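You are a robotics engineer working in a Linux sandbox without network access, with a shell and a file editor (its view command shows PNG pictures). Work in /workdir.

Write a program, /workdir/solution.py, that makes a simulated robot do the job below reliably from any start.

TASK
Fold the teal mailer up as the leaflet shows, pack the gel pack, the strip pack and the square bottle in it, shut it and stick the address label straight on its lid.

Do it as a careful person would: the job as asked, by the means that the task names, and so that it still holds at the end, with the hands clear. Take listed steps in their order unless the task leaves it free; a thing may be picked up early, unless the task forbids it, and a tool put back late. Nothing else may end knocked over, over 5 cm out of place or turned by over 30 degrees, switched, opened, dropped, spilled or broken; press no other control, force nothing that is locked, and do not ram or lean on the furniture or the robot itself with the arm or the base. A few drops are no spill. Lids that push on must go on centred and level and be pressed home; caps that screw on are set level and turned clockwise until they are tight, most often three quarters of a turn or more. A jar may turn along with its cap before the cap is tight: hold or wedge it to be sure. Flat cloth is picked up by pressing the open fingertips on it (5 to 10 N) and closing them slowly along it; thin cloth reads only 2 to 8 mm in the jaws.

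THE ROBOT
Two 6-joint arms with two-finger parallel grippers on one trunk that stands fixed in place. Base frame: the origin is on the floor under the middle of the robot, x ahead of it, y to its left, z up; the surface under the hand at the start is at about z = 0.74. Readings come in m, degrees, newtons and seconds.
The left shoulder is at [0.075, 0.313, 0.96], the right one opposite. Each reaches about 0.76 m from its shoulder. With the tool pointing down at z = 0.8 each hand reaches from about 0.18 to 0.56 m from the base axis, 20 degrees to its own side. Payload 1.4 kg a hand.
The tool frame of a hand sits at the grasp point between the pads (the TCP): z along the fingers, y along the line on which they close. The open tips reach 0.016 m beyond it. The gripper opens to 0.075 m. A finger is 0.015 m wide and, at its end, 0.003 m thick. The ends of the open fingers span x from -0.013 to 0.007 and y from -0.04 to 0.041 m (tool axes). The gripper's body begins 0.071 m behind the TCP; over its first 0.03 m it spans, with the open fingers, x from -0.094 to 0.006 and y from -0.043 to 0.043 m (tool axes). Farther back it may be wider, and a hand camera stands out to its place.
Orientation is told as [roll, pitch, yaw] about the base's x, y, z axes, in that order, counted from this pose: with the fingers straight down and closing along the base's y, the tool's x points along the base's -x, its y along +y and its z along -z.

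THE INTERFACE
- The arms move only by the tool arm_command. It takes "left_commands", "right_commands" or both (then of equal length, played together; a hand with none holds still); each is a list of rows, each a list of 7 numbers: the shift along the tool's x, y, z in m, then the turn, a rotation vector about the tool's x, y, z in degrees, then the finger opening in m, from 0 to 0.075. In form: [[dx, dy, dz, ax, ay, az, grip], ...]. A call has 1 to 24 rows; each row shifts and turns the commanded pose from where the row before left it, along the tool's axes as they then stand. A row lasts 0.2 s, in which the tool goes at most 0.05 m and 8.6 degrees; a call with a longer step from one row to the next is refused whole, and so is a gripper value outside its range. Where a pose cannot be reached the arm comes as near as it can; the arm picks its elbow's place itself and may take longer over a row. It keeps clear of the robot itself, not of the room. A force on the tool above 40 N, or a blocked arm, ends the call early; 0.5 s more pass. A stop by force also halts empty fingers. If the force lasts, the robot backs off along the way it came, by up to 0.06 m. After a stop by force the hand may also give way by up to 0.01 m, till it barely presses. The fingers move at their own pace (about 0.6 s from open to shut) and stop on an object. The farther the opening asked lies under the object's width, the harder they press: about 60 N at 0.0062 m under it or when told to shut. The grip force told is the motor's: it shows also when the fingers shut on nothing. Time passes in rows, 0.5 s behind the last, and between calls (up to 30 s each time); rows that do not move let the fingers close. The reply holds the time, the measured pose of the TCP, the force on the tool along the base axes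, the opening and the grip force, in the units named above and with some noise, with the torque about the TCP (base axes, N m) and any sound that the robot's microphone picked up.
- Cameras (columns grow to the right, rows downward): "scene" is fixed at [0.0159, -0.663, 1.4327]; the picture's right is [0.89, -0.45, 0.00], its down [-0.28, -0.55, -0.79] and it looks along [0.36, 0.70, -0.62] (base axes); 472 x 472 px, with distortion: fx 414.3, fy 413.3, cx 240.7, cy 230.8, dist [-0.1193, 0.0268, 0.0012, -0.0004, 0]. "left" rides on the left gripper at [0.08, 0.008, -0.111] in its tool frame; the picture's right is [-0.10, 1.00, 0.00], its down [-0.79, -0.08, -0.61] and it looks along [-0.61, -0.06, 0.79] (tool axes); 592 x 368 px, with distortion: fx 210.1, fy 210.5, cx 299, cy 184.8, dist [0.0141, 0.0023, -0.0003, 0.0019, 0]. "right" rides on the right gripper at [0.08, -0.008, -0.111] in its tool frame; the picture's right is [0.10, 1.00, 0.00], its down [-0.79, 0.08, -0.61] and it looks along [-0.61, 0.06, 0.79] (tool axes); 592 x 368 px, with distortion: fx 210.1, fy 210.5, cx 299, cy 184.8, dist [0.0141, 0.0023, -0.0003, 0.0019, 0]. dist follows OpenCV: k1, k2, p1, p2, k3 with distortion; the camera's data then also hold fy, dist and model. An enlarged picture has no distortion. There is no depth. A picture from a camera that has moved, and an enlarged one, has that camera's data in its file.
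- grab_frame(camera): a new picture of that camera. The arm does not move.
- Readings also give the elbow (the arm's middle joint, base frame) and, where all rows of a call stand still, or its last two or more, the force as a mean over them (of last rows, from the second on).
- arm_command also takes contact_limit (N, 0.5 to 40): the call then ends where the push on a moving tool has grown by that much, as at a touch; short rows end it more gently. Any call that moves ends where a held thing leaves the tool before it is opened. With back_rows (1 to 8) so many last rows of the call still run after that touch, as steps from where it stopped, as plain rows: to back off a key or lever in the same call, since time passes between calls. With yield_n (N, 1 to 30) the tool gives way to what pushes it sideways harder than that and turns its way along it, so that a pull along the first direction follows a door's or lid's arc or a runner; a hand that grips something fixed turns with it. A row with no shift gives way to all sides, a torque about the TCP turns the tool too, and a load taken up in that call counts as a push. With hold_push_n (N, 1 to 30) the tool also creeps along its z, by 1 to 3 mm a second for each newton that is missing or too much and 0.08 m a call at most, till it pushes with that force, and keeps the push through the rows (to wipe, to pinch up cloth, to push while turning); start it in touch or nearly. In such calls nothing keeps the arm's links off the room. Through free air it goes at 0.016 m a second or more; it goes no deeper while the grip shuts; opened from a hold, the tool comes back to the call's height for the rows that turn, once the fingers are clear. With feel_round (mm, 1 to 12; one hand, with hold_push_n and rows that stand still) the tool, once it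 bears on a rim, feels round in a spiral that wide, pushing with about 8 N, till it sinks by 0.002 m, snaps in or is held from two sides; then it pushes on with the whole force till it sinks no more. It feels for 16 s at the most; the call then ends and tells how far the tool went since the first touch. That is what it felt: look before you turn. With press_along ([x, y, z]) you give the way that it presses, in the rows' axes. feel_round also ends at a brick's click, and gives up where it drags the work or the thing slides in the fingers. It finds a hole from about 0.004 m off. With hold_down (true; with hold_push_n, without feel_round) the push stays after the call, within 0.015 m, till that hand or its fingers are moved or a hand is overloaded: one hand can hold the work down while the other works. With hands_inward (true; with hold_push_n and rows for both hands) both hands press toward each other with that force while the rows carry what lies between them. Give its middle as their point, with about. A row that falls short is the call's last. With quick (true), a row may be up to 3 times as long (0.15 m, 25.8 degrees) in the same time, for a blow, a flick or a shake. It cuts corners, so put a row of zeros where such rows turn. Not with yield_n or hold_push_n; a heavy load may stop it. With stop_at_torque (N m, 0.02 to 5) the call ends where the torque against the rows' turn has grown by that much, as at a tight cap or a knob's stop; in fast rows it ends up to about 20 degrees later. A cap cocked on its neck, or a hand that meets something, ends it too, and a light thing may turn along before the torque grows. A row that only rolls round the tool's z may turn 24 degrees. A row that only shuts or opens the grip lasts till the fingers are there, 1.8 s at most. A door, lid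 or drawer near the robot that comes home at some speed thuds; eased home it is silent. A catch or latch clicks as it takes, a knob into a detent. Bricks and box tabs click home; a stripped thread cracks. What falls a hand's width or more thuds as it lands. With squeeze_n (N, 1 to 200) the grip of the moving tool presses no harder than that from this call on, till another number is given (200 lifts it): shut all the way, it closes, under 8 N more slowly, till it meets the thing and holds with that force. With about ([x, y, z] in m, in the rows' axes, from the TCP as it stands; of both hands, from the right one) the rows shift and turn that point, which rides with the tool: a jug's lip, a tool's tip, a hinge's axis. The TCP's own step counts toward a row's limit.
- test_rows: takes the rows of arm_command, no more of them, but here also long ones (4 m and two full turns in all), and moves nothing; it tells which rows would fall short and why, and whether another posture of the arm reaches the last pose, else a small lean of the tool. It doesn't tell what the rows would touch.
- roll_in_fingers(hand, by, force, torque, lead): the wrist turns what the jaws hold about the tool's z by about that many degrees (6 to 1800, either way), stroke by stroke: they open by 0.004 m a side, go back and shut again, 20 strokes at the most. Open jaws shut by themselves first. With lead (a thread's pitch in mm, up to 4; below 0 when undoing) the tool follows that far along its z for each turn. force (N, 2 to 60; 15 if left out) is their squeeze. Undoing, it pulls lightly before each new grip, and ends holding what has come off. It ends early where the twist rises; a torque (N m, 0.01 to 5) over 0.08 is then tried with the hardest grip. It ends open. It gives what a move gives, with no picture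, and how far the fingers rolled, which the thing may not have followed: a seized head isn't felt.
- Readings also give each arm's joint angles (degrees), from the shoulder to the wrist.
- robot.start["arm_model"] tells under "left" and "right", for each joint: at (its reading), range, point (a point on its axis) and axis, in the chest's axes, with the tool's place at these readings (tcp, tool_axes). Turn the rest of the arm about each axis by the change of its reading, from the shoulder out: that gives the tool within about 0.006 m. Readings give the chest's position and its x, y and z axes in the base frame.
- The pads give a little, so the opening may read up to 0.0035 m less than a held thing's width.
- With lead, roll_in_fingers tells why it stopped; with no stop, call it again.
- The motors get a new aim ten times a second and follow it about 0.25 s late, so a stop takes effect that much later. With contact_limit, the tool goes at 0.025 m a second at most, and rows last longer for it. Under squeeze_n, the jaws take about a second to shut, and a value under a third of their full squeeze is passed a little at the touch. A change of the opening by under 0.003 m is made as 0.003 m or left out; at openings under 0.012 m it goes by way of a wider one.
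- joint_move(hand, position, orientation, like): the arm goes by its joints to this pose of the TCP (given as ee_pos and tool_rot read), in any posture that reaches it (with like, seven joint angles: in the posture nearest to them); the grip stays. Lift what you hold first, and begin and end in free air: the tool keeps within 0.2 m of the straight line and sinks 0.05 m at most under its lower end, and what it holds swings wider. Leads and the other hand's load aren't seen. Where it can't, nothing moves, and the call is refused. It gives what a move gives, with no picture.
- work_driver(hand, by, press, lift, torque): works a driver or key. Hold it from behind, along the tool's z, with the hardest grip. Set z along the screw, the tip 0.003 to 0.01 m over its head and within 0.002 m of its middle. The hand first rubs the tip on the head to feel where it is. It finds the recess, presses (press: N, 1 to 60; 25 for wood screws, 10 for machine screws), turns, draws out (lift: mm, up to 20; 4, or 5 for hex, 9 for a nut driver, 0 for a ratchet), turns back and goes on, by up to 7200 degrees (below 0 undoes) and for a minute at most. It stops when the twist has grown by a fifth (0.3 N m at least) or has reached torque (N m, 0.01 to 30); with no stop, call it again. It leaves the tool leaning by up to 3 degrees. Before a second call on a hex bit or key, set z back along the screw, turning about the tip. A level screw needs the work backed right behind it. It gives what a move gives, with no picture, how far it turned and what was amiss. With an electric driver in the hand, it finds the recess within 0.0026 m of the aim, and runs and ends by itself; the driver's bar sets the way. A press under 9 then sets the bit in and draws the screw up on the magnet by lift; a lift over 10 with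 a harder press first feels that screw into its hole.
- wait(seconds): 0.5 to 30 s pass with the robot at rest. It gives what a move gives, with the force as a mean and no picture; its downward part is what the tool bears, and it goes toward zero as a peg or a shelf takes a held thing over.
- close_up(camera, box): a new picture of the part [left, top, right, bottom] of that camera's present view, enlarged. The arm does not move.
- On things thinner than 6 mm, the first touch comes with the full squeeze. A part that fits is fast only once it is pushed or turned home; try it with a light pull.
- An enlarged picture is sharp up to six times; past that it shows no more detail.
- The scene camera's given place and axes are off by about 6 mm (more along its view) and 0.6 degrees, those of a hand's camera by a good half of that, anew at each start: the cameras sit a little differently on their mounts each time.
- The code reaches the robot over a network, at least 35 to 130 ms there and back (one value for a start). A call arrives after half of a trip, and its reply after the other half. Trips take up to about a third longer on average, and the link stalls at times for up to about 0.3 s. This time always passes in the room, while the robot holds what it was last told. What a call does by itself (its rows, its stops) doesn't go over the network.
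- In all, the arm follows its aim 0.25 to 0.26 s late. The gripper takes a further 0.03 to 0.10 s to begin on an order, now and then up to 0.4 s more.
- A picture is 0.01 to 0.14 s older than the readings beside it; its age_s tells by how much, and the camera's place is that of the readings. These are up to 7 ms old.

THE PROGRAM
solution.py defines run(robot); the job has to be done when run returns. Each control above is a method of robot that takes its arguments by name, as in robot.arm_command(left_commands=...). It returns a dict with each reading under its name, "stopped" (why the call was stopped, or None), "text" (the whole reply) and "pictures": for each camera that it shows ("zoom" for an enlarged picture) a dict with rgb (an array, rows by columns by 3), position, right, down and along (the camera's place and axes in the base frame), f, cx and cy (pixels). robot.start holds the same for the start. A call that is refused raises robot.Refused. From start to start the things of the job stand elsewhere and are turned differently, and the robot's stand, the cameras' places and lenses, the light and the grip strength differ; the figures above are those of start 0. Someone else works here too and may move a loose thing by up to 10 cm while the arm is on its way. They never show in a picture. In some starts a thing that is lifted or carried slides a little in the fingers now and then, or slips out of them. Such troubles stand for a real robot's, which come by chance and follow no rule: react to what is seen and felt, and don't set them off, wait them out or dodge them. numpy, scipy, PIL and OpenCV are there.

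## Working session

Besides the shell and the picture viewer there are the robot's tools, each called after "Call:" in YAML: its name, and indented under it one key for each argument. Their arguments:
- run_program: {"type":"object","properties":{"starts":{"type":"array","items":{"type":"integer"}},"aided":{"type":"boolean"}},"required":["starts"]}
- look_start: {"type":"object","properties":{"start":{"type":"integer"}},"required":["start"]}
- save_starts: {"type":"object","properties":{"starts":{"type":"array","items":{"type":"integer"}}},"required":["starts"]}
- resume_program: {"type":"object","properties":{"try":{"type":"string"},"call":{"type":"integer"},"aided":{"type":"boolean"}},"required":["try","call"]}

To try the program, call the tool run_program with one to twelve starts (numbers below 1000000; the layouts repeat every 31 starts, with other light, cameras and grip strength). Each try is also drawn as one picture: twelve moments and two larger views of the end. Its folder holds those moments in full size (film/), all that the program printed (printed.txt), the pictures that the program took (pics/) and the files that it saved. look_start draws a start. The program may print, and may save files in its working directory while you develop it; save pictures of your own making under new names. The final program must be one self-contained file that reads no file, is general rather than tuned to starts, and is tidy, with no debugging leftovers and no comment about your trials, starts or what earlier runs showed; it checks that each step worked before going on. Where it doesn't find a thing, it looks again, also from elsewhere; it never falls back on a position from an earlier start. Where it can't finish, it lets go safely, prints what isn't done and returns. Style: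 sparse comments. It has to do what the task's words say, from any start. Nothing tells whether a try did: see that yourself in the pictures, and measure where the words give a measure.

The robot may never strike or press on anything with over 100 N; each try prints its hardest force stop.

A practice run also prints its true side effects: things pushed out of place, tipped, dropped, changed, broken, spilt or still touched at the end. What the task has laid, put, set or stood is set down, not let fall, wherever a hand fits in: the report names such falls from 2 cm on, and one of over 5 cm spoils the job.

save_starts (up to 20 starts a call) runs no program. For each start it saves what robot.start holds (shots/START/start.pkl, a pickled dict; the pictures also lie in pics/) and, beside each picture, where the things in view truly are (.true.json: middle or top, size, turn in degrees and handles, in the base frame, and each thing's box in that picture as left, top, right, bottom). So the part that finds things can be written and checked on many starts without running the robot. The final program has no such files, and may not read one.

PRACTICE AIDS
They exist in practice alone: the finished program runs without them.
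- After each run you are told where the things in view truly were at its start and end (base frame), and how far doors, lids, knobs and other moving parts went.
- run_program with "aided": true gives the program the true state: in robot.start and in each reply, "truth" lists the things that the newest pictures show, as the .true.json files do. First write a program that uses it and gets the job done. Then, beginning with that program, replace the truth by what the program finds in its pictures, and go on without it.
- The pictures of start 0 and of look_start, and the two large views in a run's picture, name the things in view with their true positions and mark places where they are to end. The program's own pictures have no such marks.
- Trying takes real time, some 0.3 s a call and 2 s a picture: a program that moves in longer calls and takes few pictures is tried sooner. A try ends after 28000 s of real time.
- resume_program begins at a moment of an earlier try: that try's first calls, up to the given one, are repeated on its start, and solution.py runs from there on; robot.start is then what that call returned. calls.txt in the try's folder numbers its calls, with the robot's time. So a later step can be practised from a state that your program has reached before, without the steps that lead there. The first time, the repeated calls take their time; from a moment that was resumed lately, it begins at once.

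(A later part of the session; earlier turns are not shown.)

```bash
cd /workdir && cat src/f_fold.py
```

```text
# ---------------------------------------------------------------- folding

def family(name):
    """A panel and all that hangs on it."""
    return [name] + [n for child in CREASES if PANELS[child][0] == name for n in family(child)]


def side_parts(s):
    return family(('outer', s)) + [('front ear', s), ('back ear', s)]


class Pinch:
    """Where the fingertips hold a panel: this far along its crease and from it, slanting toward the crease's end."""

    def __init__(self, name, flip, along, radius, slant):
        _, at, out, _ = PANELS[name]
        side = abs(np.cross(out, Z))
        z = -out * cos(slant) - side * sin(slant)
        self.name, self.flip, self.along, self.radius, self.slant = name, flip, along, radius, slant
        double = name[0] == 'outer'
        self.local = pose(at + side * along + out * radius + double * 3.3 * Z, np.c_[np.cross(flip * Z, z), flip * Z, z])
        self.touch = side_parts(name[1]) if double else family(name)

    def aim(self, place, folds, grip=0, press=0, back=0):
        T = backed(place @ frames(folds)[self.name] @ self.local, back)
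        return Aim(T, grip, -Z * press, {**folds, 'place': place}, () if grip else self.touch)

    def seen(self, sight, T):
        """The pinch that a hand at T really has."""
        parent, at, out, _ = PANELS[self.name]
        side = abs(np.cross(out, Z))
        T = inv(sight.place @ frames(sight.folds)[parent]) @ T
        p = T[:3, 3] - at
        return Pinch(self.name, self.flip, p @ side, np.hypot(p @ out, p[2]), -np.degrees(np.arcsin(T[:3, 2] @ side)))


def tipped(place, angle):
    """The mailer tipped up about its front crease."""
    return place @ about(vec(0, -54, 0), X * angle)


class Folder(Mover):
    EAR_STANCES = {-1: (28, 0, 160, 0, 150), 1: (38, 0, 180, 0, 145)}
    # The inner fingertip's x and z, the hand's roll and opening, and the folds of the outer wall and the rest.
    ROLL = np.array([(234, 12, 38, 0, 0, 0), (205, 10, 42, 0, 8, 4), (196, 30, 42, 0, 16, 12), (164, 50, 36, 0, 35, 25),
                     (130, 70, 32, 42, 58, 25), (98, 81, 29, 68, 88, 20), (73, 78, 26, 66, 90, 60),
                     (52, 68, 20, 62, 90, 85), (54, 48, 12, 55, 90, 110), (62, 30, 4, 44, 90, 135),
                     (70, 19, 0, 35, 90, 150), (87, 38, 0, 16, 90, 178)], float)
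    ROLL_AGAIN = np.vstack([ROLL[:4], [(130, 84, 38, 75, 50, 115), (95, 84, 38, 75, 60, 115), (66, 82, 38, 62, 80, 115),
                                       (57, 76, 34, 53, 90, 115), (57, 50, 16, 46, 90, 120)], ROLL[9:]])
    grip, misfit = None, np.eye(4)

    def arm_at(self, s):
        return self.right if s > 0 else self.left

    def look(self, *arms, moved=0):
        """Fits the mailer to new pictures; searches for it where it doesn't lie as expected."""
        sight, best = self.sight, (-1,)
        if moved:
            sight.expect_place(sight.place, moved)
        before = sight.x.copy(), sight.P.copy()
        for _ in range(3):
            shots = [sight.zoom('scene', np.vstack(list(self.card({}).values())), 8 + moved / 2)]
            shots += [sight.shoot(arm.name) for arm in arms]
            share = sight.fit(shots, [r for r in (30, 24, 18) if r < 2 * moved] + [14, 10, 6, 4, 3])
            best = max(best, (share, sight.x.copy(), sight.P.copy()), key=lambda fit: fit[0])
            place, folds = sight.place, sight.folds
            offset = climb(lambda d: sum(shot.overlap(place @ flat(*d * (6, 6, 3), 0), folds) for shot in shots), 3, (4, 2, 1))
            log('look', share, offset, err(self))
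            if np.linalg.norm(offset) < (3 if share > 0.4 else 1):
                break
            sight.keep(*before)
            sight.expect_place(place @ flat(*offset * (6, 6, 3), 0), 12)
            moved = max(moved, 12)
        sight.keep(*best[1:])
        return best[0]

    def let_go(self, arm, width=36, back=45):
        self.go(arm, Aim(arm.goal, arm.grip), Aim(arm.goal, width), rest=2)
        self.go(arm, in_reach(arm, backed(arm.goal, back)))

    def follow(self, arm, aim_at, stops, effort, most):
        """Goes through the stops against a crease, each time with as much more effort as the last step lacked.

        The aims' pushes are those for each newton of effort along the way.
        """
        for stop in stops:
            aim = aim_at(stop)
            ahead = unit((aim.T - aim_at(stop - 1).T)[:3, 3])
            aim.push *= effort
            self.go(arm, aim, speed=90)
            lag = (arm.goal - arm.at)[:3, 3] @ ahead
            effort = float(np.clip(effort + 0.9 * arm.stiffness(ahead) * lag, 0.5, most))
            if stop == stops[-1]: log('follow', stop, lag, effort, state(self, arm))
        return effort

    def steer(self, arm, aim_at, stops, effort, most, sure=True):
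        """Goes through the stops against a crease, with as much push as it takes to get to each.

        The aims' pushes give the way in which the effort is expected.
        """
        aside = np.zeros(3)
        for stop in stops:
            for attempt in range(7):
                aim = aim_at(stop)
                ahead = unit(aim.push)
                aim.push = ahead * effort + aside
                self.go(arm, aim, speed=70)
                lag = (aim_at(stop).T - arm.at)[:3, 3]
                more, behind = 0.8 * arm.push_for(lag), lag @ ahead
                effort = float(np.clip(effort + more @ ahead + 0.3 * attempt * (behind > 3), 0, most))
                aside += more - ahead * (more @ ahead)
                aside *= min(1, most / 2 / (np.linalg.norm(aside) + 1e-9))
                if behind < 3.5 and np.linalg.norm(lag - behind * ahead) < 4:
                    break
            log('steer', stop, attempt, self.sight.place[:3, :3].T @ lag, effort, self.sight.place[:3, :3].T @ aside)
            if behind > 7 and sure:
                raise Failure('a crease does not give')
            aside /= 2
        return effort

    def pry_pose(self, flip, x, pitch, roll, shift=0, rise=0):
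        """Open fingers, one tip at the front wall's edge and one on the floor; a roll below 0 lifts the second."""
        R = turn(X * -roll) @ turn(Y * pitch) @ turn(Z * 90 * (1 - flip)) @ DOWN
        across = turn(X * -roll) @ Y * 37.5
        edge = vec(x, shift - 111.3, rise)
        return self.sight.place @ pose(edge + (across if roll < -2.3 else vec(0, 75, 3) - across), R)

    def pry_front(self, clear=245):
        """Catches the front wall's edge with one fingertip and levers it up about the other, which holds the floor down."""
        def prying(side, flip, half, x, pitch, roll):
            return [{self.arm_at(side): Aim(self.pry_pose(flip, half * x, pitch, *where), 75, -Z * press, touch=family('front'))}
                    for where, press in (((-8, -10, 35), 0), ((0,), 20), ((roll,), 20))]

        side, flip, half, x, pitch, most = self.plan(prying, (45, 0, 28), (22, 22, 8), SIGNS[3])
        arm = self.arm_at(side)

        def at(*where):
            return self.pry_pose(flip, half * x, pitch, *where)

        def pressing(roll, grip, drive=6, press=25, share=1.0):
            T = about(apply(level, Y * flip * 37.5), self.way(-X) * (roll + 2.3)) @ level
            return Aim(T, grip, self.way((0, drive, -press)), twist=np.cross(T[:3, 1] * flip * 39, -Z * press * share))

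        self.travel(arm, Aim(at(-8, -10, 35), 75), rest=1)
        self.look(arm, moved=6)
        self.go(arm, at(-8, -10, 10), Aim(at(-8, -10), 75, -Z * 2), Aim(at(-8, 7), 75, self.way((0, 1, -2))), speed=30, rest=1)
        cramped = clear - apply(self.sight.place, Y * -111)[0]
        if cramped > 15:
            self.go(arm, Aim(at(-8, cramped + 10), 75, self.way((0, 1, -2))), at(-8, cramped, 40), speed=40)
            self.sight.expect_place(self.sight.place @ pose(Y * (cramped + 8)), 1)
            return self.look(arm, moved=16)
        shift = (arm.at - at(-8))[:3, 3] @ self.way(Y)
        self.go(arm, Aim(at(-2.3, shift), 75, self.way((0, 1.5, -16))), speed=30, rest=2)
        level, reached = arm.at, 0
        self.go(arm, pressing(-2.3, 75, share=0.9), rest=1)
        self.go(arm, pressing(-2.3, 0, share=0.9), rest=3, squeeze_n=11)
        for roll, press in ((3, 25), (8, 24), (14, 22), (20, 22), (most, 22)):
            if self.go(arm, pressing(roll, 0, press=press), spin=20, again=0)['stopped'] or arm.width < 50:
                break
            reached = roll
        log('pry', reached, arm.width)
        self.go(arm, Aim(pressing(reached, 0).T, 75, -Z * 12), rest=3, squeeze_n=200)
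        self.go(arm, pressing(reached, 0).T, at(0, -5, 45))
        front = self.sight.folds['front']
        self.sight.expect('front', max(front, 0.5 * (front + 1.2 * reached - 8)), 5)
        self.sight.expect_place(self.sight.place @ pose(Y * max(0, shift)), 1)
        self.look(arm, moved=8)

    def front_aims(self, flip, along, slant):
        """Steep open fingers come down before the raised front wall, move on till its edge touches them, and shut."""
        place, front = self.sight.place, self.sight.folds['front']
        steep = max(front, min(front + 35, 65))
        depth = min(27, (57.3 * sin(front) - 5 * cos(steep) - 6 * abs(sin(slant))) / sin(steep))
        pinch = Pinch('front', flip, along, 57.3 - depth, slant)
        shut = shifted(pinch.aim(place, {'front': steep}).T,
                       57.3 * self.way((0, cos(steep) - cos(front), sin(front) - sin(steep))))
        wide = shifted(shut, 17 * self.way((0, sin(steep), cos(steep))))
        before = shifted(wide, self.way(-Y) * 12)
        return pinch, steep, [Aim(T, grip, touch=family('front')) for T, grip in (
            (backed(before, 45), 38), (before, 38), (shifted(wide, self.way(Y) * 3), 38), (shut, 0))]

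    def take_front(self, arm, *stance):
        pinch, steep, aims = self.front_aims(*stance)
        self.travel(arm, aims[0])
        self.go(arm, *aims[1:], speed=50, rest=3)
        self.go(arm, pinch.aim(self.sight.place, {'front': steep}, press=6), speed=50, rest=2)
        log('front taken', steep, pinch.radius, arm.width)
        if not 1 < arm.width < 4.5:
            self.let_go(arm)
            return None
        return pinch, steep

    def carrying(self, pinch, there, angles, press, count):
        """Aims that slide the mailer to a place while the front wall's fold goes from one angle to another."""
        return [pinch.aim(blend(self.sight.place, there, t), {'front': np.interp(t, (0, 1), angles)}, press=press)
                for t in np.linspace(0, 1, count)]

    def cranking(self, flip, along, slant, *there):
        pinch = Pinch('front', flip, along, 33, slant)
        aims = [pinch.aim(flat(*there), {'front': front}, press=press) for front, press in ((60, 0), (100, 8), (156, 16))]
        aims[-1].T = shifted(aims[-1].T, Z * 12)
        return [{self.left: aim} for aim in aims]

    def bring_front(self, goal):
        """Takes the front wall with either hand, bends it up and slides the mailer toward this place."""
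        def bringing(side, flip, half, along, slant, *there):
            pinch, steep, aims = self.front_aims(flip, half * along, slant)
            aims = aims[:3:2] + self.carrying(pinch, flat(*there), (steep, 90), 7, 4) + [pinch.aim(flat(*there), {'front': 62})]
            return [{self.arm_at(side): aim} for aim in aims]

        side, flip, half, along, slant, *there = self.plan(bringing, (42, 0, *goal), (20, 25, 60, 120, 70), SIGNS[3])
        arm, there = self.arm_at(side), flat(*there)
        taken = self.take_front(arm, flip, half * along, slant)
        if taken:
            pinch, steep = taken
            self.go(arm, *self.carrying(pinch, there, (steep, 90), 7, 9), speed=100, rest=1)
            self.go(arm, *[pinch.aim(there, {'front': a}, press=4) for a in (75, 62)])
            self.let_go(arm)
            self.sight.expect_place(there, 6)
            self.sight.expect('front', 50, 8)
        self.park(arm)
        self.look(self.left, self.right, moved=14)

    def crank_front(self):
        """Folds the front wall so far over that it springs back to upright."""
        arm = self.left

        def cranking(flip, along, slant, *there):
            return [{arm: aim} for aim in self.front_aims(flip, along, slant)[2][:3:2]] + self.cranking(flip, along, slant, *there)

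        start = self.sight.place
        flip, along, slant, *there = self.plan(cranking, (-38, -8, *start[:2, 3], bearing(start[:, 0])), (18, 15, 50, 60, 25),
                                               SIGNS[1])
        taken, there = self.take_front(arm, flip, along, slant), flat(*there)
        if taken:
            pinch, steep = taken
            self.go(arm, *self.carrying(pinch, there, (steep, 70), 3, 4), rest=1)
            self.sight.expect_place(there, 6)
            self.go(arm, *[pinch.aim(there, {'front': a}, press=8 + max(0, a - 110) / 5) for a in np.linspace(80, 156, 9)], rest=1)
            snap(self, 'over', arm=arm)
            self.robot.wait(seconds=30)
            self.go(arm, *[pinch.aim(there, {'front': a}, press=(a - 80) / 6) for a in range(145, 84, -10)])
            self.let_go(arm)
            self.sight.expect('front', 85, 8)
            for s in (1, -1):
                self.sight.expect(('front ear', s), -28, 8)
        self.park(arm)
        self.look(self.left, self.right, moved=8)

    def fold_front(self):
        goal = self.plan(self.cranking, (-38, -8, max(self.edge + 80, 400), -40, -45), (18, 15, 80, 100, 35), SIGNS[1])[3:]
        for attempt in itertools.count():
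            place, front = self.sight.place, self.sight.folds['front']
            if front > 75:
                return
            if attempt > 14:
                raise Failure('the front wall does not stay up')
            try:
                if front < max(12, 20 - attempt):
                    self.pry_front()
                elif front < 38 or np.linalg.norm(place[:2, 3] - goal[:2]) > 50 or abs(wrap(bearing(place[:, 0]) - goal[2])) > 20:
                    self.bring_front(goal)
                else:
                    self.crank_front()
            except NoRoom:
                self.pry_front(min(300, apply(place, Y * -111)[0] + 20))

    def fold_back(self):
        """One hand lifts the mailer by its front wall; the other takes the lid and folds the back wall with it."""
        left, right, start, front = self.left, self.right, self.sight.place, self.sight.folds['front']

        def stages(flip, along, slant, lid_slant, *there):
            wall, lid, place = Pinch('front', flip, along, 30, slant), Pinch('lid', -1, -72, 28, lid_slant), flat(*there)
            raised = tipped(shifted(place, Z * 35), 22)
            return wall, lid, [
                {right: wall.aim(start, {'front': front}, 40)},
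                {right: wall.aim(raised, {'front': 52}), left: lid.aim(raised, {'front': 52}, 60)},
                {right: Aim(self.rest_pose(right), 0), left: lid.aim(place, {'back': 132, 'lid': -6}, press=10)},
                {left: lid.aim(raised, {'front': 52}, 60, back=85)}]

        def lifting(*values):
            return stages(*values)[2]

        def holding(side, x, y, yaw, lean, toward):
            held = Aim(place @ hand((x, y, 3), side + yaw, lean, toward), 0, -Z * 15)
            return [{right: held, left: lid.aim(place, {'back': back})} for back in (45, 95)]

        values = self.plan(lifting, (45, 10, -62, *start[:2, 3], bearing(start[:, 0])), (30, 25, 12, 50, 60, 25),
                           SIGNS[1])
        (wall, lid, scenes), place = stages(*values), flat(*values[-3:])
        held = holding(*self.plan(holding, (40, 10, 0, 28, 90), (30, 15, 30, 8, 40), ((0,), (180,))))[0][right]
        raised = shifted(place, Z * 35)
        self.travel(right, wall.aim(start, {'front': front}, 40, back=50), scenes[0][right])
        self.go(right, wall.aim(start, {'front': front}), rest=3)
        self.go(right, wall.aim(shifted(start, Z * 15), {'front': 55}), wall.aim(raised, {'front': 45}),
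                wall.aim(raised, {'front': 30}), rest=4, speed=100)
        self.sight.expect_place(place, 5)
        shots = [self.sight.zoom('scene', np.vstack(list(self.card(scenes[1][left].folds).values())), 30),
                 self.sight.shoot('left')]
        tilt = max(range(0, 46, 2), key=lambda t: sum(shot.overlap(tipped(raised, t), {'front': 30 + t}) for shot in shots))
        taking = lid.aim(tipped(raised, tilt), {}, 60)
        self.things['shown'] = np.vstack(list(self.card(taking.folds).values()))
        self.travel(left, Aim(backed(taking.T, 85), 60))
        del self.things['shown']
        self.go(left, taking, Aim(taking.T, 0), rest=3, speed=100)
        self.body.move({right: [wall.aim(tipped(place, 16), {'front': front})],
                        left: [lid.aim(tipped(place, 16), {})]}, speed=80, rest=1)
        self.let_go(right)
        self.travel(right, Aim(backed(held.T, 60), 0))
        snap(self, 'down', ('scene',), arm=left)
        self.body.move({right: [Aim(shifted(held.T, Z * 20), 0), Aim(held.T, 0, -Z * 4), held],
                        left: [lid.aim(tipped(place, 16), {})] + [lid.aim(place, {'back': 40})] * 2}, speed=80)
        snap(self, 'held', ('scene',), arm=left)

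        def folding(back, steep=False):
            aim = lid.aim(place, {'back': back, 'lid': min(0, (115 - back) / 3)})
            slope = max(160, back + 20) if steep else back
            aim.push = self.way((0, -sin(slope), cos(slope))) / cos(slope - back)
            return aim

        effort = self.follow(left, folding, (58, 76, 92), 2, 9)
        self.follow(left, lambda back: folding(back, True), (92,), effort, 9)
        self.sight.expect('back', 90, 5)
        self.go(right, Aim(right.goal, 0), backed(right.goal, 70))
        self.park(right)
        self.follow(left, lambda back: folding(back, True), (108, 122, 134, 134), effort, 11)
        snap(self, 'over', ('scene',), arm=left)
        self.robot.wait(seconds=15)
        self.go(left, *[lid.aim(place, {'back': back}, press=8) for back in range(120, 89, -10)], rest=1)
        self.sight.expect('back', 88, 6)
        self.sight.expect('lid', 0, 5)
        self.look(right, moved=12)
        self.grip = lid.seen(self.sight, left.at)
        log('pinch', self.grip.along, self.grip.radius, self.grip.slant)

    def holding(self, place, press=12, lift=0, back=90):
        """The hand that holds the lid or a finished side wall presses the mailer on the table."""
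        folds = {'back': back, 'lid': 0} if self.grip.name == 'lid' else {self.grip.name: 90}
        aim = self.grip.aim(shifted(place @ self.misfit, Z * lift), folds)
        aim.push = -press * place[:3, :3] @ (0, cos(back), sin(back))
        return aim

    def ear_aim(self, place, s, t, angle, lean, yaw, toward, last_yaw, last_toward):
        wall, share = 'back' if t > 0 else 'front', np.clip(angle / 160, 0, 1)
        spoke, ahead = (vec(cos(a), -t * sin(a), 0) for a in (angle, angle + 90))
        leaning = about(vec(0, t * 54, HALF), X * t * (self.sight.folds[wall] - 90))
        p = vec(95, t * 54, 22) + (36 + max(0, -angle) / 4) * spoke - 7 * ahead
        p[1] = apply(leaning, p)[1]
        T = place @ sided(s, hand(p, yaw + share * (last_yaw - yaw), lean, toward + share * (last_toward - toward)))
        name = wall + ' ear', s
        return Aim(T, 0, place[:3, :3] @ (ahead * (s, 1, 1)), {name: max(-28, angle)}, (name, wall) if angle > -40 else ())

    def ear_scenes(self, place, s, t, *stance):
        aims = [self.ear_aim(place, s, t, angle, *stance) for angle in (-52, 30, 100, 155)]
        return [{self.arm_at(s): aim} for aim in [Aim(backed(aims[0].T, 45), 0, folds=aims[0].folds)] + aims]

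    def fold_ear(self, s, t):
        arm, place = self.arm_at(s), self.sight.place

        def sweeping(*stance):
            return self.ear_scenes(place, s, t, *stance)

        stance = self.plan(sweeping, self.EAR_STANCES[t], (14, 40, 40, 40, 40))
        scenes = sweeping(*stance)
        self.travel(arm, scenes[0][arm], Aim(scenes[1][arm].T, 0))
        effort = 1
        self.follow(arm, lambda angle: self.ear_aim(place, s, t, angle, *stance), (-10, 25, 60, 95, 125, 150, 150), effort, 5)
        snap(self, 'ear', (arm.name,), arm=arm)
        self.robot.wait(seconds=5)
        back = [self.ear_aim(place, s, t, angle, *stance).T for angle in (125, 95, 65)]
        self.go(arm, *back, backed(back[-1], 50))
        self.sight.expect(('back ear' if t > 0 else 'front ear', s), 85, 10)
        snap(self, 'ear', (arm.name,), arm=arm)

    def right_front(self, s):
        """Pushes the front wall upright, so that its ear lies low enough for the side wall to close over it."""
        arm, place = self.arm_at(s), self.sight.place

        def pushing(x, yaw, lean, toward):
            return [{arm: Aim(place @ sided(s, hand((x, y, z), yaw, lean, toward)), 0, self.way((0, push, 0)), touch=touch)}
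                    for y, z, push, touch in ((-80, 85, 0, ()), (-80, 38, 0, ()), (-57, 38, 2, ('front', ('front ear', s))))]

        above, before, pushed = (scene[arm] for scene in self.plan_scenes(pushing, (70, 0, 15, 130), (20, 40, 15, 50)))
        self.travel(arm, above, before)
        self.go(arm, pushed, speed=60, rest=3)
        snap(self, 'pushed', (arm.name,), arm=arm)
        self.go(arm, before, above)
        snap(self, 'left', (arm.name,), arm=arm)

    def side_aim(self, place, s, stage, y, pitch, table=ROLL):
        x, z, roll, grip, outer, rest = (np.interp(stage, 10 * np.arange(len(table)), column) for column in table.T)
        R = turn(Y * roll) @ turn(X * pitch * min(1, stage / 40)) @ turn(Z * 90) @ DOWN
        T = place @ sided(s, pose(vec(x, y, z) + turn(Y * roll) @ X * grip / 2, R))
        push = vec(-s, 0, 0) if stage < 65 else vec(-s / 2, 0, -1) if stage < 75 else -Z
        return Aim(T, grip, place[:3, :3] @ push, {('outer', s): outer, ('top', s): rest / 2, ('inner', s): rest / 2},
                   side_parts(s))

    def side_scenes(self, place, s, *stance):
        return [{self.arm_at(s): self.side_aim(place, s, stage, *stance)} for stage in (0, 40, 70, 110)]

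    def roll_side(self, s):
        arm, holder, place, table = self.arm_at(s), self.arm_at(-s), self.sight.place, self.ROLL

        def rolling(*stance):
            return self.side_scenes(place, s, *stance)

        def aim_at(stage):
            return self.side_aim(self.sight.place, s, stage, *stance, table)

        stance = self.plan(rolling, (0, 30), (12, 15))
        self.travel(arm, Aim(shifted(aim_at(0).T, Z * 30), 0), aim_at(0).T)
        self.go(holder, self.holding(place, 0, 55 if self.grip.name == 'lid' else 35), rest=1)
        self.go(arm, aim_at(10).T, speed=80)
        self.go(holder, self.holding(place, 0), self.holding(place))
        snap(self, 'under', (arm.name,), arm=arm)
        effort = self.follow(arm, aim_at, (20, 30, 40), 1.5, 8)
        for _ in range(4):
            effort = self.steer(arm, aim_at, (50, 60), effort, 10, sure=False)
            snap(self, 'sixty', (arm.name,), arm=arm)
            if table is self.ROLL:
                self.crease_ridge(arm, aim_at(60))
            effort = self.steer(arm, aim_at, (70,), effort, 10, sure=False)
            snap(self, 'seventy', (arm.name,), arm=arm)
            if arm.lag < 9:
                self.follow(arm, aim_at, (80, 90, 100), min(effort, 4), 4)
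            snap(self, 'rolled', (arm.name,), arm=arm)
            if arm.lag < 12 and self.latch_side(arm, s, aim_at(100).T, aim_at(110).T, stance[1]):
                return
            table, effort = self.ROLL_AGAIN, 2
            self.go(arm, Aim(arm.at, 50), Aim(shifted(arm.at, Z * (TABLE + 95 - arm.at[2, 3])), 50), squeeze_n=200)
            self.go(arm, Aim(shifted(aim_at(40).T, Z * 45), 75), Aim(aim_at(40).T, 75))
        raise Failure('a side wall does not click home')

    def crease_ridge(self, arm, aim):
        """Presses close to the side wall's top, so that its outer crease is bent as far as the inner one."""
        inward = unit(aim.push)
        for out, down, push in ((7, 6, 2), (7, 12, 5), (6, 17, 7)):
            self.go(arm, Aim(shifted(aim.T, -inward * out - Z * down), aim.grip, inward * 2 - Z * push), speed=40, rest=1)
            snap(self, 'ridge', (arm.name,), arm=arm)
            if arm.at[2, 3] < aim.T[2, 3] - 16:
                break

    def latch_side(self, arm, s, low, high, pitch):
        """Narrows the double wall, rising so that its tabs ride over the floor, and strokes them down into their slots."""
        clicks = self.body.clicks
        self.go(arm, Aim(low, 35))
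        for squeeze in (6, 4, 8, 5, 12):
            self.go(arm, Aim(high, 14), speed=14, rest=1)
            snap(self, 'high', (arm.name,), arm=arm)
            self.go(arm, Aim(shifted(high, -Z * 5), 14), Aim(shifted(high, -Z * 6), 0), Aim(shifted(high, -Z * 16), 0),
                    speed=8, rest=1, squeeze_n=squeeze)
            snap(self, 'down', (arm.name,), arm=arm)
            for push in (12, 17):
                if arm.at[2, 3] > TABLE + 14 and self.body.clicks < clicks + 2:
                    self.go(arm, Aim(arm.at, 0, -Z * push), rest=2)
            self.go(arm, Aim(arm.at, 0), Aim(arm.at, 14), rest=2, squeeze_n=200)
            snap(self, 'open', (arm.name,), arm=arm)
            if self.body.clicks > clicks:
                break
        self.go(arm, Aim(arm.at, 36), rest=1)
        x = abs(apply(inv(self.sight.place), arm.at[:3, 3])[0]) - 2
        top = self.sight.place @ sided(s, pose((x, 0, 62), turn(X * pitch) @ turn(Z * 90) @ DOWN))
        self.go(arm, Aim(shifted(top, Z * 20), 36))
        if self.body.clicks < clicks + 2:
            self.go(arm, Aim(shifted(top, Z * 20), 0), rest=2)
            self.go(arm, shifted(top, Z * 5), top, speed=25)
            for push in (3, 7, 11, 15):
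                if self.body.clicks < clicks + 2 and arm.at[2, 3] > TABLE + 50:
                    self.go(arm, Aim(top, 0, -Z * push), rest=2)
                    log('press', push, self.body.clicks - clicks, state(self, arm))
            self.go(arm, top, shifted(top, Z * 20))
        snap(self, 'pressed', (arm.name,), arm=arm)
        return self.body.clicks > clicks

    def take_side(self, s):
        arm, place = self.arm_at(s), self.sight.place

        def taking(along, slant):
            pinch = Pinch(('outer', s), 1, along, 32, slant)
            return [{arm: pinch.aim(place, {('outer', s): 90}, 36, back=back)} for back in (45, 0)]

        along, slant = self.plan(taking, (-5, -25), (15, 20))
        self.travel(arm, *[scene[arm] for scene in taking(along, slant)])
        self.grip, self.misfit = Pinch(('outer', s), 1, along, 32, slant), np.eye(4)
        self.go(arm, self.holding(place, 0), self.holding(place, 0), rest=2)
        self.go(arm, self.holding(place))
        snap(self, 'taken', (arm.name,), arm=arm)

    def carry(self, holder, place, back=90):
        start = self.sight.place
        change = inv(start) @ place
        if np.linalg.norm(change[:2, 3]) > 8 or abs(bearing(change[:, 0])) > 3:
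            self.go(holder, *[self.holding(blend(start, place, t), 0, 6) for t in np.linspace(0, 1, 6)], rest=1)
            self.go(holder, self.holding(place, 2), self.holding(place))
            self.sight.expect_place(place, 8)
        self.steady(holder, back)

    def steady(self, holder, back=90):
        """Looks how the held mailer stands, and takes the kink out of back wall and lid."""
        for _ in range(3):
            held = self.sight.place @ self.misfit
            self.go(holder, self.holding(self.sight.place, back=back), rest=1)
            self.sight.expect('back', min(back, 88), 6)
            self.sight.expect('lid', 2, 6)
            self.look(self.other(holder), moved=7)
            kink = 58 * (cos(self.sight.folds['back']) - cos(back)) if self.grip.name == 'lid' else 0
            self.misfit = inv(self.sight.place) @ held @ pose(-Y * np.clip(0.7 * kink, -8, 8))
            if abs(kink) < 4:
                break
        self.go(holder, self.holding(self.sight.place, back=back))

    def fold_side(self, s):
        arm, holder = self.arm_at(s), self.arm_at(-s)
        leaning = 80 if self.grip.name == 'lid' else 90

        def tucking(*there):
            return [{**scene, holder: self.holding(flat(*there), back=leaning)} for t in (-1, 1)
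                    for scene in self.ear_scenes(flat(*there), s, t, *self.EAR_STANCES[t])[1::3]]

        def rolling(pitch, *there):
            return [{**scene, holder: self.holding(flat(*there))} for scene in self.side_scenes(flat(*there), s, 0, pitch)[::3]]

        there = self.plan(tucking, (max(self.edge + 85, 360), -10 * s, -90 + 15 * s), (50, 140, 25))
        self.carry(holder, flat(*there), leaning)
        self.fold_ear(s, -1)
        self.steady(holder, leaning)
        self.fold_ear(s, 1)
        self.steady(holder)
        self.right_front(s)
        save(self, f'ears{s}')
        there = self.plan(rolling, (30, *there), (15, 60, 160, 25))[1:]
        if np.linalg.norm(there[:2] - self.sight.place[:2, 3]) > 25:
            self.park(arm)
        self.carry(holder, flat(*there))
        self.roll_side(s)
        for name in side_parts(s):
            self.sight.expect(name, {'top': 82, 'inner': 98}.get(name[0], 90), 1)
        self.sight.expect('front', 88, 2)

    def fold_sides(self):
        self.fold_side(1)
        self.take_side(1)
        self.let_go(self.left, 40, 85)
        self.park(self.left)
        save(self, 'right')
        self.fold_side(-1)
        self.sight.expect('front', 90, 1)
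        self.park(self.left)

    def set_tray(self, place):
        """The right hand, which holds a side wall, sets the mailer in a place and leaves it."""
        self.carry(self.right, place)
        self.let_go(self.right, 30, 50)
        self.park(self.right)
        self.look(self.left, self.right, moved=6)
```

```bash
cd /workdir && cat src/a_geom.py src/b_arm.py src/c_model.py src/c_room.py
```

```text
"""Folds the teal mailer, packs it, shuts it and labels it. Lengths in mm, angles in degrees."""
import itertools
import re

import cv2
import numpy as np
from scipy.optimize import least_squares
from scipy.spatial import ConvexHull, cKDTree
from scipy.spatial.transform import Rotation

X, Y, Z = np.eye(3)
DOWN = np.diag([-1.0, 1.0, -1.0])
TABLE = 740.0
SIGNS = {count: list(itertools.product((1, -1), repeat=count)) for count in (1, 2, 3)}


class Failure(Exception):
    pass


class NoRoom(Failure):
    pass


# ---------------------------------------------------------------- geometry

def vec(*a):
    return np.array(a, float)


def unit(v):
    v = np.asarray(v, float)
    return v / np.maximum(np.linalg.norm(v, axis=-1, keepdims=True), 1e-12)


def sin(a):
    return np.sin(np.radians(a))


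def cos(a):
    return np.cos(np.radians(a))


def bearing(v):
    return float(np.degrees(np.arctan2(v[1], v[0])))


def wrap(a, period=360.0):
    return (a + period / 2) % period - period / 2


def turn(rotvec):
    return cv2.Rodrigues(np.radians(np.asarray(rotvec, float)))[0]


def rotvec(R):
    return Rotation.from_matrix(R[:3, :3]).as_rotvec(degrees=True)


def pose(p=(0, 0, 0), R=None):
    T = np.eye(4)
    T[:3, 3] = p
    if R is not None:
        T[:3, :3] = R[:3, :3]
    return T


def inv(T):
    return pose(-T[:3, :3].T @ T[:3, 3], T[:3, :3].T)


def apply(T, points):
    return np.asarray(points, float) @ T[:3, :3].T + T[:3, 3]


def about(point, rv):
    R = turn(rv)
    return pose(point - R @ point, R)


def flat(x, y, yaw, z=TABLE):
    return pose((x, y, z), turn(Z * yaw))


def shifted(T, d):
    return pose(T[:3, 3] + d, T)


def blend(A, B, t):
    return pose(A[:3, 3] + t * (B[:3, 3] - A[:3, 3]), A[:3, :3] @ turn(t * rotvec(inv(A) @ B)))


# ---------------------------------------------------------------- arms

WRIST = vec(-44.0, 0, -166.3)
TIP = vec(0, 0, 16.0)
UPPER, FORE, FORE_RISE, DROP = 264.0, np.hypot(245, 60), bearing((245, 60)), 74.0
LOW = vec(-140, -88, 20, -88, -88, -118)
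HIGH = vec(140, 118, 175, 88, 88, 118)
STIFFNESS = vec(80, 80, 80, 10, 11, 10) * np.radians(1000)
FRICTION = vec(0.24, 0.54, 0.45, 0.31, 0.37, 0.33)
SIDE = {'left': 1, 'right': -1}


def forward(side, q):
    """Pose of the fingertips for joint angles q."""
    pitch, rise = q[1] + q[2] + q[3] - 180, 90 + FORE_RISE - q[1] - q[2]
    r = 20 + UPPER * sin(q[1]) + FORE * cos(rise) - DROP * sin(pitch)
    z = 960 + UPPER * cos(q[1]) + FORE * sin(rise) - DROP * cos(pitch)
    R = turn(Z * q[0]) @ turn(Y * pitch) @ turn(X * q[4]) @ turn(Z * q[5]) @ DOWN
    return pose(vec(60 + r * cos(q[0]), 300 * side + r * sin(q[0]), z) + R @ (TIP - WRIST), R)


def inverse(side, T):
    """Joint angles for a fingertip pose, and the room left to the nearest limit."""
    w = apply(T, WRIST - TIP) - (60, 300 * side, 960)
    swing = bearing(w)
    R = turn(-Z * swing) @ T[:3, :3] @ DOWN
    pitch = bearing((R[2, 2], R[0, 2]))
    lean = -np.degrees(np.arcsin(np.clip(R[1, 2], -1, 1)))
    r, z = np.hypot(w[0], w[1]) - 20 + DROP * sin(pitch), w[2] + DROP * cos(pitch)
    d = np.hypot(r, z)
    up = bearing((r, z)) + np.degrees(np.arccos(min(1, (UPPER ** 2 + d * d - FORE ** 2) / (2 * UPPER * d))))
    rise = bearing((r - UPPER * cos(up), z - UPPER * sin(up)))
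    q = vec(swing, 90 - up, FORE_RISE + up - rise, pitch + 90 - FORE_RISE + rise, lean, bearing((R[1, 1], R[1, 0])))
    return q, min((q - LOW).min(), (HIGH - q).min()) + min(0, UPPER + FORE - d)


def levers(side, q):
    """The torque on each joint for a unit push of the fingertips along x, y and z."""
    return np.array([forward(side, q + d)[:3, 3] - forward(side, q)[:3, 3] for d in np.eye(6) / 100]) * np.degrees(100)


def axes(side, q):
    return np.array([rotvec(forward(side, q + d) @ inv(forward(side, q))) for d in np.eye(6) / 100]) * 100


def bent(side, T, push):
    """The pose to command so that the fingertips push like this at T."""
    q = inverse(side, T)[0]
    return forward(side, q + levers(side, q) @ push / STIFFNESS)


class Aim:
    """A waypoint: the fingertips' pose, opening and push, the folds that have changed by then, and what may be touched."""

    def __init__(self, T, grip=None, push=(0, 0, 0), folds=None, touch=(), twist=(0, 0, 0)):
        self.T, self.grip, self.folds, self.touch = T, grip, folds or {}, touch
        self.push, self.twist = np.array(push, float), np.array(twist, float)


class Arm:
    """One arm. Its poses are those of the point between the fingertips."""

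    def __init__(self, name, reading):
        self.name, self.side = name, SIDE[name]
        self.bias, self.slack, self.strayed = np.zeros(6), np.zeros(6), False
        self.note(reading)
        self.grip = min(75.0, self.width)
        self.restart(self.read)

    def note(self, reading):
        R = Rotation.from_euler('xyz', reading[self.name + '_tool_rot'], degrees=True).as_matrix() @ DOWN
        self.read = pose(np.array(reading[self.name + '_ee_pos']) * 1000, R) @ pose(TIP)
        self.width = reading[self.name + '_grip_width'] * 1000

    def restart(self, T):
        self.sent, self.wanted, self.push, self.twist = T, T, np.zeros(3), np.zeros(3)

    def to_true(self, T, bias=None):
        q = inverse(self.side, T)[0]
        return forward(self.side, q + (self.bias if bias is None else bias)) @ inv(forward(self.side, q)) @ T

    def to_read(self, T):
        return self.to_true(T, -self.bias)

    def room(self, T):
        return inverse(self.side, self.to_read(T))[1]

    @property
    def at(self):
        return self.to_true(self.read)

    @property
    def goal(self):
        return self.to_true(self.wanted)

    @property
    def lag(self):
        return np.linalg.norm((self.wanted - self.read)[:3, 3])

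    @property
    def force(self):
        """The push of the fingertips, from how far the soft joints have given."""
        q = inverse(self.side, self.read)[0]
        given = inverse(self.side, self.sent)[0] - q
        A = levers(self.side, q) / (STIFFNESS * FRICTION)[:, None]
        return np.linalg.lstsq(A, given / FRICTION, rcond=None)[0]

    def stiffness(self, along):
        return 1 / (np.square(levers(self.side, inverse(self.side, self.read)[0]) @ along) / STIFFNESS).sum() / np.radians(1)

    def push_for(self, shift):
        """How much more push it takes to make up for this shift of the fingertips."""
        J = levers(self.side, inverse(self.side, self.read)[0])
        return np.linalg.solve(J.T @ (J / STIFFNESS[:, None]) * np.radians(1), shift)

    def commands(self, stations):
        """Poses to command so that the joints, with their give and friction, pass through these stations."""
        last, out = inverse(self.side, self.read)[0], []
        for T, grip, (push, twist) in stations:
            q, room = inverse(self.side, T)
            if room < -12:
                raise Failure(f'the {self.name} arm cannot reach far enough')
            self.slack, last = np.clip(self.slack + (q - last) / 0.25, -1, 1), q
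            give = levers(self.side, q) @ push / STIFFNESS if push.any() else 0
            give = give + (axes(self.side, q) @ twist / STIFFNESS if twist.any() else 0)
            out.append((forward(self.side, np.clip(q + FRICTION * self.slack + give, LOW, HIGH)), grip))
        return out


def row(A, B, grip):
    step = pose(TIP) @ inv(A) @ B @ pose(-TIP)
    return [*map(float, step[:3, 3] / 1000), *map(float, rotvec(step)), float(np.clip(grip, 0, 75)) / 1000]


def rows_needed(A, B, speed, spin):
    step = row(A, B, 0)
    return max(np.linalg.norm(step[:3]) * 5000 / speed, np.linalg.norm(step[3:6]) * 5 / spin)


class Body:
    """Sends fingertip paths of one or both arms to the robot."""

    def __init__(self, robot):
        self.robot = robot
        self.left, self.right = Arm('left', robot.start), Arm('right', robot.start)
        self.clicks = 0

    def note(self, reply):
        for arm in (self.left, self.right):
            arm.note(reply)
            if reply['stopped']:
                arm.restart(arm.read)
                arm.strayed = True
        self.clicks += ''.join(re.findall('heard:.*', reply['text'])).count('click')
        return reply

    def move(self, paths, speed=150, spin=32, rest=0, again=2, **options):
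        """Plays lists of poses or aims (arm -> list) in step. Where card springs out of the fingers, it goes on."""
        stations = {arm: [(arm.wanted, arm.grip, np.array([arm.push, arm.twist]))] for arm in paths}
        count, leg_of_station, leg_of_row = max(map(len, paths.values())), [], []
        for k in range(count):
            legs, n = {}, 1
            for arm, path in paths.items():
                A, g, f = stations[arm][-1]
                aim = path[min(k, len(path) - 1)]
                aim = aim if isinstance(aim, Aim) else Aim(aim)
                B = arm.to_read(aim.T)
                n = max(n, rows_needed(A, B, speed, spin), np.linalg.norm(aim.push - f[0]) / 3)
                legs[arm] = A, B, g, g if aim.grip is None else aim.grip, f, np.array([aim.push, aim.twist])
            n = int(np.ceil(n - 1e-6))
            leg_of_station += [k] * n
            for arm, (A, B, g, h, f, e) in legs.items():
                stations[arm] += [(blend(A, B, t), g + (h - g) * t, f + (e - f) * t) for t in np.arange(1, n + 1) / n]
        tracks = {arm: [(arm.sent, arm.grip)] + arm.commands(s[1:] + s[-1:] * rest) for arm, s in stations.items()}
        rows = {arm: [] for arm in paths}
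        for i, k in enumerate(leg_of_station + [count - 1] * rest):
            n = int(max(rows_needed(t[i][0], t[i + 1][0], 240, 42) for t in tracks.values())) + 1
            leg_of_row += [k] * n
            for arm, t in tracks.items():
                steps = [blend(t[i][0], t[i + 1][0], j / n) for j in range(n + 1)]
                rows[arm] += [row(A, B, t[i + 1][1]) for A, B in zip(steps, steps[1:])]
        for arm in paths:
            arm.sent, (arm.wanted, arm.grip, (arm.push, arm.twist)) = tracks[arm][-1][0], stations[arm][-1]
        holders = {other: [Aim(other.goal, other.grip, other.push)] for other in (self.left, self.right)
                   if other not in paths and other.push.any()}
        for i in range(0, len(leg_of_row), 24):
            part = {arm.name + '_commands': r[i:i + 24] for arm, r in rows.items()}
            reply = self.note(self.robot.arm_command(**part, **options))
            if reply['stopped']:
                if holders:
                    self.move(holders, again=0)
                slipped = re.findall(r'row (\d+).*left the tool', reply['stopped'])
                if slipped and again:
                    done = min(i + int(slipped[0]), len(leg_of_row)) - 1
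                    for arm in paths:
                        arm.grip = rows[arm][done][6] * 1000
                    remaining = {arm: path[min(leg_of_row[done], len(path) - 1):] for arm, path in paths.items()}
                    return self.move(remaining, speed, spin, rest, again - 1, **options)
                break
            for arm in paths:
                short = re.findall(arm.name + r' hand out of reach.*short by ([\d.]+) m', reply['text'])
                arm.strayed |= bool(short)
                if short and float(short[0]) > 0.025:
                    arm.restart(arm.read)
                    raise Failure(f'the {arm.name} hand cannot reach far enough')
        return reply

    def jump(self, arm, T):
        """A move by the joints, which also renews the commanded pose."""
        goal = arm.to_read(T)
        angles = Rotation.from_matrix(goal[:3, :3] @ DOWN).as_euler('xyz', degrees=True)
        try:
            reply = self.robot.joint_move(hand=arm.name, position=(apply(goal, -TIP) / 1000).tolist(),
                                          orientation=angles.tolist())
        except self.robot.Refused:
            return False
        arm.restart(goal)
        arm.strayed = False
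        return not self.note(reply)['stopped']


# ---------------------------------------------------------------- the mailer
# Its frame: origin under the middle of the floor, x to the right, y toward the lid.

HALF = 1.5


def mirrored(half):
    return half + [(-x, y) for x, y in half[::-1]]


def die_cut():
    """name -> (parent, point on the crease, outward direction, outline) in the flat blank."""
    ear = [(95, 56.8), (139.5, 56.8), (143.3, 61), (143.3, 93), (119, 107.3), (95, 109)]
    wing = [(87, 114.3), (92, 114.7), (100, 117.3), (110, 124.5), (120, 135), (128.5, 146.5), (135, 157),
            (135, 191.7), (87, 208.8)]
    flap = [(81.8, 216), (81.8, 246), (80, 254.5), (75.4, 260.7), (69.2, 265), (61, 267)]
    panels = {'floor': (None, (0, 0), (0, 0), mirrored([(98.3, -54), (98.3, 54)])),
              'front': ('floor', (0, -54), (0, -1), mirrored([(95, -111.3), (95, -54)])),
              'back': ('floor', (0, 54), (0, 1), mirrored([(95, 54), (95, 112)])),
              'lid': ('back', (0, 112), (0, 1), mirrored([(87, 112), (87, 216)])),
              'flap': ('lid', (0, 216), (0, 1), mirrored(flap))}
    for s in (1, -1):
        parts = {'front ear': ('front', 95, [(x, -y) for x, y in ear[::-1]]),
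                 'back ear': ('back', 95, ear),
                 'wing': ('lid', 87, wing),
                 'outer': ('floor', 98.3, [(98.3, -55), (156.3, -55), (156.3, 55), (98.3, 55)]),
                 'top': (('outer', s), 156.3, [(156.3, -51), (163, -50.7), (163, 50.7), (156.3, 51)]),
                 'inner': (('top', s), 163, [(163, -50.7), (218.1, -48.4), (218.1, 48.4), (163, 50.7)])}
        for name, (parent, at, outline) in parts.items():
            panels[name, s] = parent, (s * at, 0), (s, 0), [(s * x, y) for x, y in outline[::s]]
    return {name: (parent, vec(*at, HALF), vec(*out, 0), np.array([(*p, HALF) for p in outline]))
            for name, (parent, at, out, outline) in panels.items()}


PANELS = die_cut()
NAMES = list(PANELS)
CREASES = NAMES[1:]


def frames(angles):
    """Where the folds take each panel, in the mailer's frame."""
    out = {'floor': np.eye(4)}
    for name in CREASES:
        parent, at, outward, _ = PANELS[name]
        out[name] = out[parent] @ about(at, vec(outward[1], -outward[0], 0) * angles.get(name, 0))
    return out


def cut_edges(step=4.0):
    """Points along the cut edges: panel index, place and outward direction."""
    found = []
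    for k, (name, (_, _, _, outline)) in enumerate(PANELS.items()):
        for a, b in zip(outline, np.roll(outline, -1, 0)):
            n, d = int(np.linalg.norm(b - a) / step), unit(b - a)
            out = vec(d[1], -d[0], 0)
            for t in (np.arange(n) + 0.5) / max(n, 1):
                p = a + t * (b - a)
                joined = any(cv2.pointPolygonTest(o[3][:, :2].astype('f4'), tuple((p + out / 2)[:2]), False) >= 0
                             for o in PANELS.values())
                notch, tab = name == 'front' and abs(p[0]) < 12, abs(p[0]) > 218 and 16 < abs(p[1]) < 40
                if not (joined or notch or tab):
                    found.append((k, p, out))
    for s in (1, -1):
        for t in (1, -1):
            for y in (21, 26, 31, 36):
                found += [(0, vec(s * 88.8, t * y, HALF), s * X), (0, vec(s * 93.6, t * y, HALF), -s * X)]
            found += [(0, vec(s * 91.2, t * 16.8, HALF), t * Y), (0, vec(s * 91.2, t * 39.6, HALF), -t * Y)]
    for a in (30, 60, 90, 120, 150):
        found.append((1, vec(10.4 * cos(a), 10.4 * sin(a) - 111.3, HALF), -vec(cos(a), sin(a), 0)))
    return [np.array(column) for column in zip(*found)]


EDGE_PANEL, EDGE_AT, EDGE_OUT = cut_edges()


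def panel_points(outline, step=6.0):
    rim = [a + t * (b - a) for a, b in zip(outline, np.roll(outline, -1, 0))
           for t in np.arange(0, 1, step / np.linalg.norm(b - a))]
    low, high = outline.min(0), outline.max(0)
    inside = [(x, y, HALF) for x in np.arange(low[0] + 4, high[0], 9) for y in np.arange(low[1] + 4, high[1], 9)
              if cv2.pointPolygonTest(outline[:, :2].astype('f4'), (x, y), False) > 0]
    return np.array(rim + inside)


POINTS = {name: panel_points(panel[3]) for name, panel in PANELS.items()}


# ---------------------------------------------------------------- room for the hands

NOTHING = np.zeros((0, 3))


def block(xs, ys, zs):
    return np.array([(x, y, z) for x in xs for y in ys for z in zs], float)


def solid(T, size, step=10.0):
    """Points that fill a cuboid."""
    return apply(T, block(*(np.linspace(-s / 2, s / 2, int(s / step) + 2) for s in size)))


CASING = [block((-94, 6), (-48, 48), (-117, -80)), block((-76, -12), (-32, 32), (-215, -117)),
          block((66, 100), (-22, 22), (-150, -115)), block((-20, 70), (-8, 8), (-140, -120))]
FINGER_CUTS = [block((x, 6), (0, t), (z,)) for z, x, t in ((0, -6, 3), (-22, -24, 8), (-45, -48, 18), (-62, -92, 27),
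                                                           (-80, -94, 28))]
FINGER = [np.vstack(pair) for pair in zip(FINGER_CUTS, FINGER_CUTS[1:])]
CASING_FACES, FINGER_FACES = ([np.unique(ConvexHull(part).equations.round(6), axis=0) for part in parts]
                              for parts in (CASING, FINGER))
CASING_POINTS = np.unique(np.vstack([(p[:, None] + p).reshape(-1, 3) / 2 for p in CASING]), axis=0)
BULK, BULK_RADII = np.array([(87, -8, -136), (-44, -6, -195), (-37, -2, -59)]), vec(31, 52, 88)


def fingers(width):
    return [(part + Y * width / 2) * (1, s, 1) for s in (1, -1) for part in FINGER]


def hand_points(T, width):
    return apply(T, np.vstack([CASING_POINTS] + fingers(width)))


def outside(faces, p):
    return min((p @ H[:, :3].T + H[:, 3]).max(1).min() for H in faces) if len(p) else 50.0


def hand_gaps(T, width, points):
    """How far the nearest of the points lies from the gripper's casing and from its fingers."""
    p = apply(inv(T), points)
    p = p[(abs(p - (0, 0, -105)) < (130, 90, 140)).all(1)]
    near = p[(p[:, 2] > -100) & (p[:, 0] < 30)]
    return (outside(CASING_FACES, p[p[:, 2] < -50]),
            outside(FINGER_FACES, np.c_[near[:, 0], abs(near[:, 1]) - width / 2, near[:, 2]]))


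def link_points(side, T):
    """Points along the middle of the wrist's motor, the wrist and the forearm."""
    q = inverse(side, T)[0]
    out, wrist = vec(cos(q[0]), sin(q[0]), 0), apply(T, WRIST - TIP)
    pitch = q[1] + q[2] + q[3] - 180
    knuckle = wrist + DROP * (out * sin(pitch) + Z * cos(pitch))
    elbow = vec(60, 300 * side, 960) + out * (20 + UPPER * sin(q[1])) + Z * UPPER * cos(q[1])
    motor = wrist + 65 * (out * cos(pitch) - Z * sin(pitch))
    return np.vstack([np.linspace(motor, wrist, 3), (wrist + knuckle) / 2, np.linspace(knuckle, elbow, 8)])


class Posture:
    """An arm as an obstacle."""

    def __init__(self, side, T, width):
        self.T, self.width, self.points, self.links = T, width, hand_points(T, width), link_points(side, T)

    def gap(self, other):
        gaps = [np.linalg.norm(self.links[:, None] - other.links, axis=2).min() - 100]
        for a, b in ((self, other), (other, self)):
            gaps += [*hand_gaps(a.T, a.width, b.points), np.linalg.norm(a.points[:, None] - b.links, axis=2).min() - 52]
        return min(gaps)

    def link_gap(self, points):
        return np.linalg.norm(self.links[:7, None] - points[::3], axis=2).min(initial=90) - 40

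    def table_gap(self):
        z = self.points[:, 2] - TABLE
        upper = apply(inv(self.T), self.points)[:, 2] < -30
        return min(z[upper].min(), self.links[:, 2].min() - TABLE - 45)

    def trunk_gap(self):
        x, y, z = apply(self.T, BULK).T
        gaps = [np.linalg.norm(np.maximum(v, 0), axis=0) + np.minimum(v.max(0), 0)
                for v in (np.array([x - 150, z - 845]), np.array([x - 100, abs(abs(y) - 300) - 40, z - 962]))]
        return (np.minimum(*gaps) - BULK_RADII).min()


def search(misses, usual, spread, tries=24):
    """The values within the spread that miss least, with a slight liking for the usual ones."""
    usual, spread = np.array(usual, float), np.array(spread, float)

    def residuals(u):
        return np.r_[misses(usual + u * spread), 0.25 * u]

    def cost(u):
        return np.square(residuals(u)).sum()

    best = np.zeros(len(usual))
    if cost(best) > 0.02:
        best = least_squares(residuals, best, jac=lambda u: slopes(residuals, u), bounds=(-1, 1), max_nfev=10,
                             ftol=0.02).x
    if cost(best) > 1:
        guess = min(np.random.default_rng(0).uniform(-0.8, 0.8, (tries, len(usual))), key=cost)
        best = min(best, least_squares(residuals, guess, jac=lambda u: slopes(residuals, u), bounds=(-1, 1),
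                                       max_nfev=10, ftol=0.02).x, key=cost)
    return usual + best * spread


def slopes(function, x, step=0.03):
    here = function(x)
    return np.array([function(x + d) - here for d in np.eye(len(x)) * step]).T / step
```

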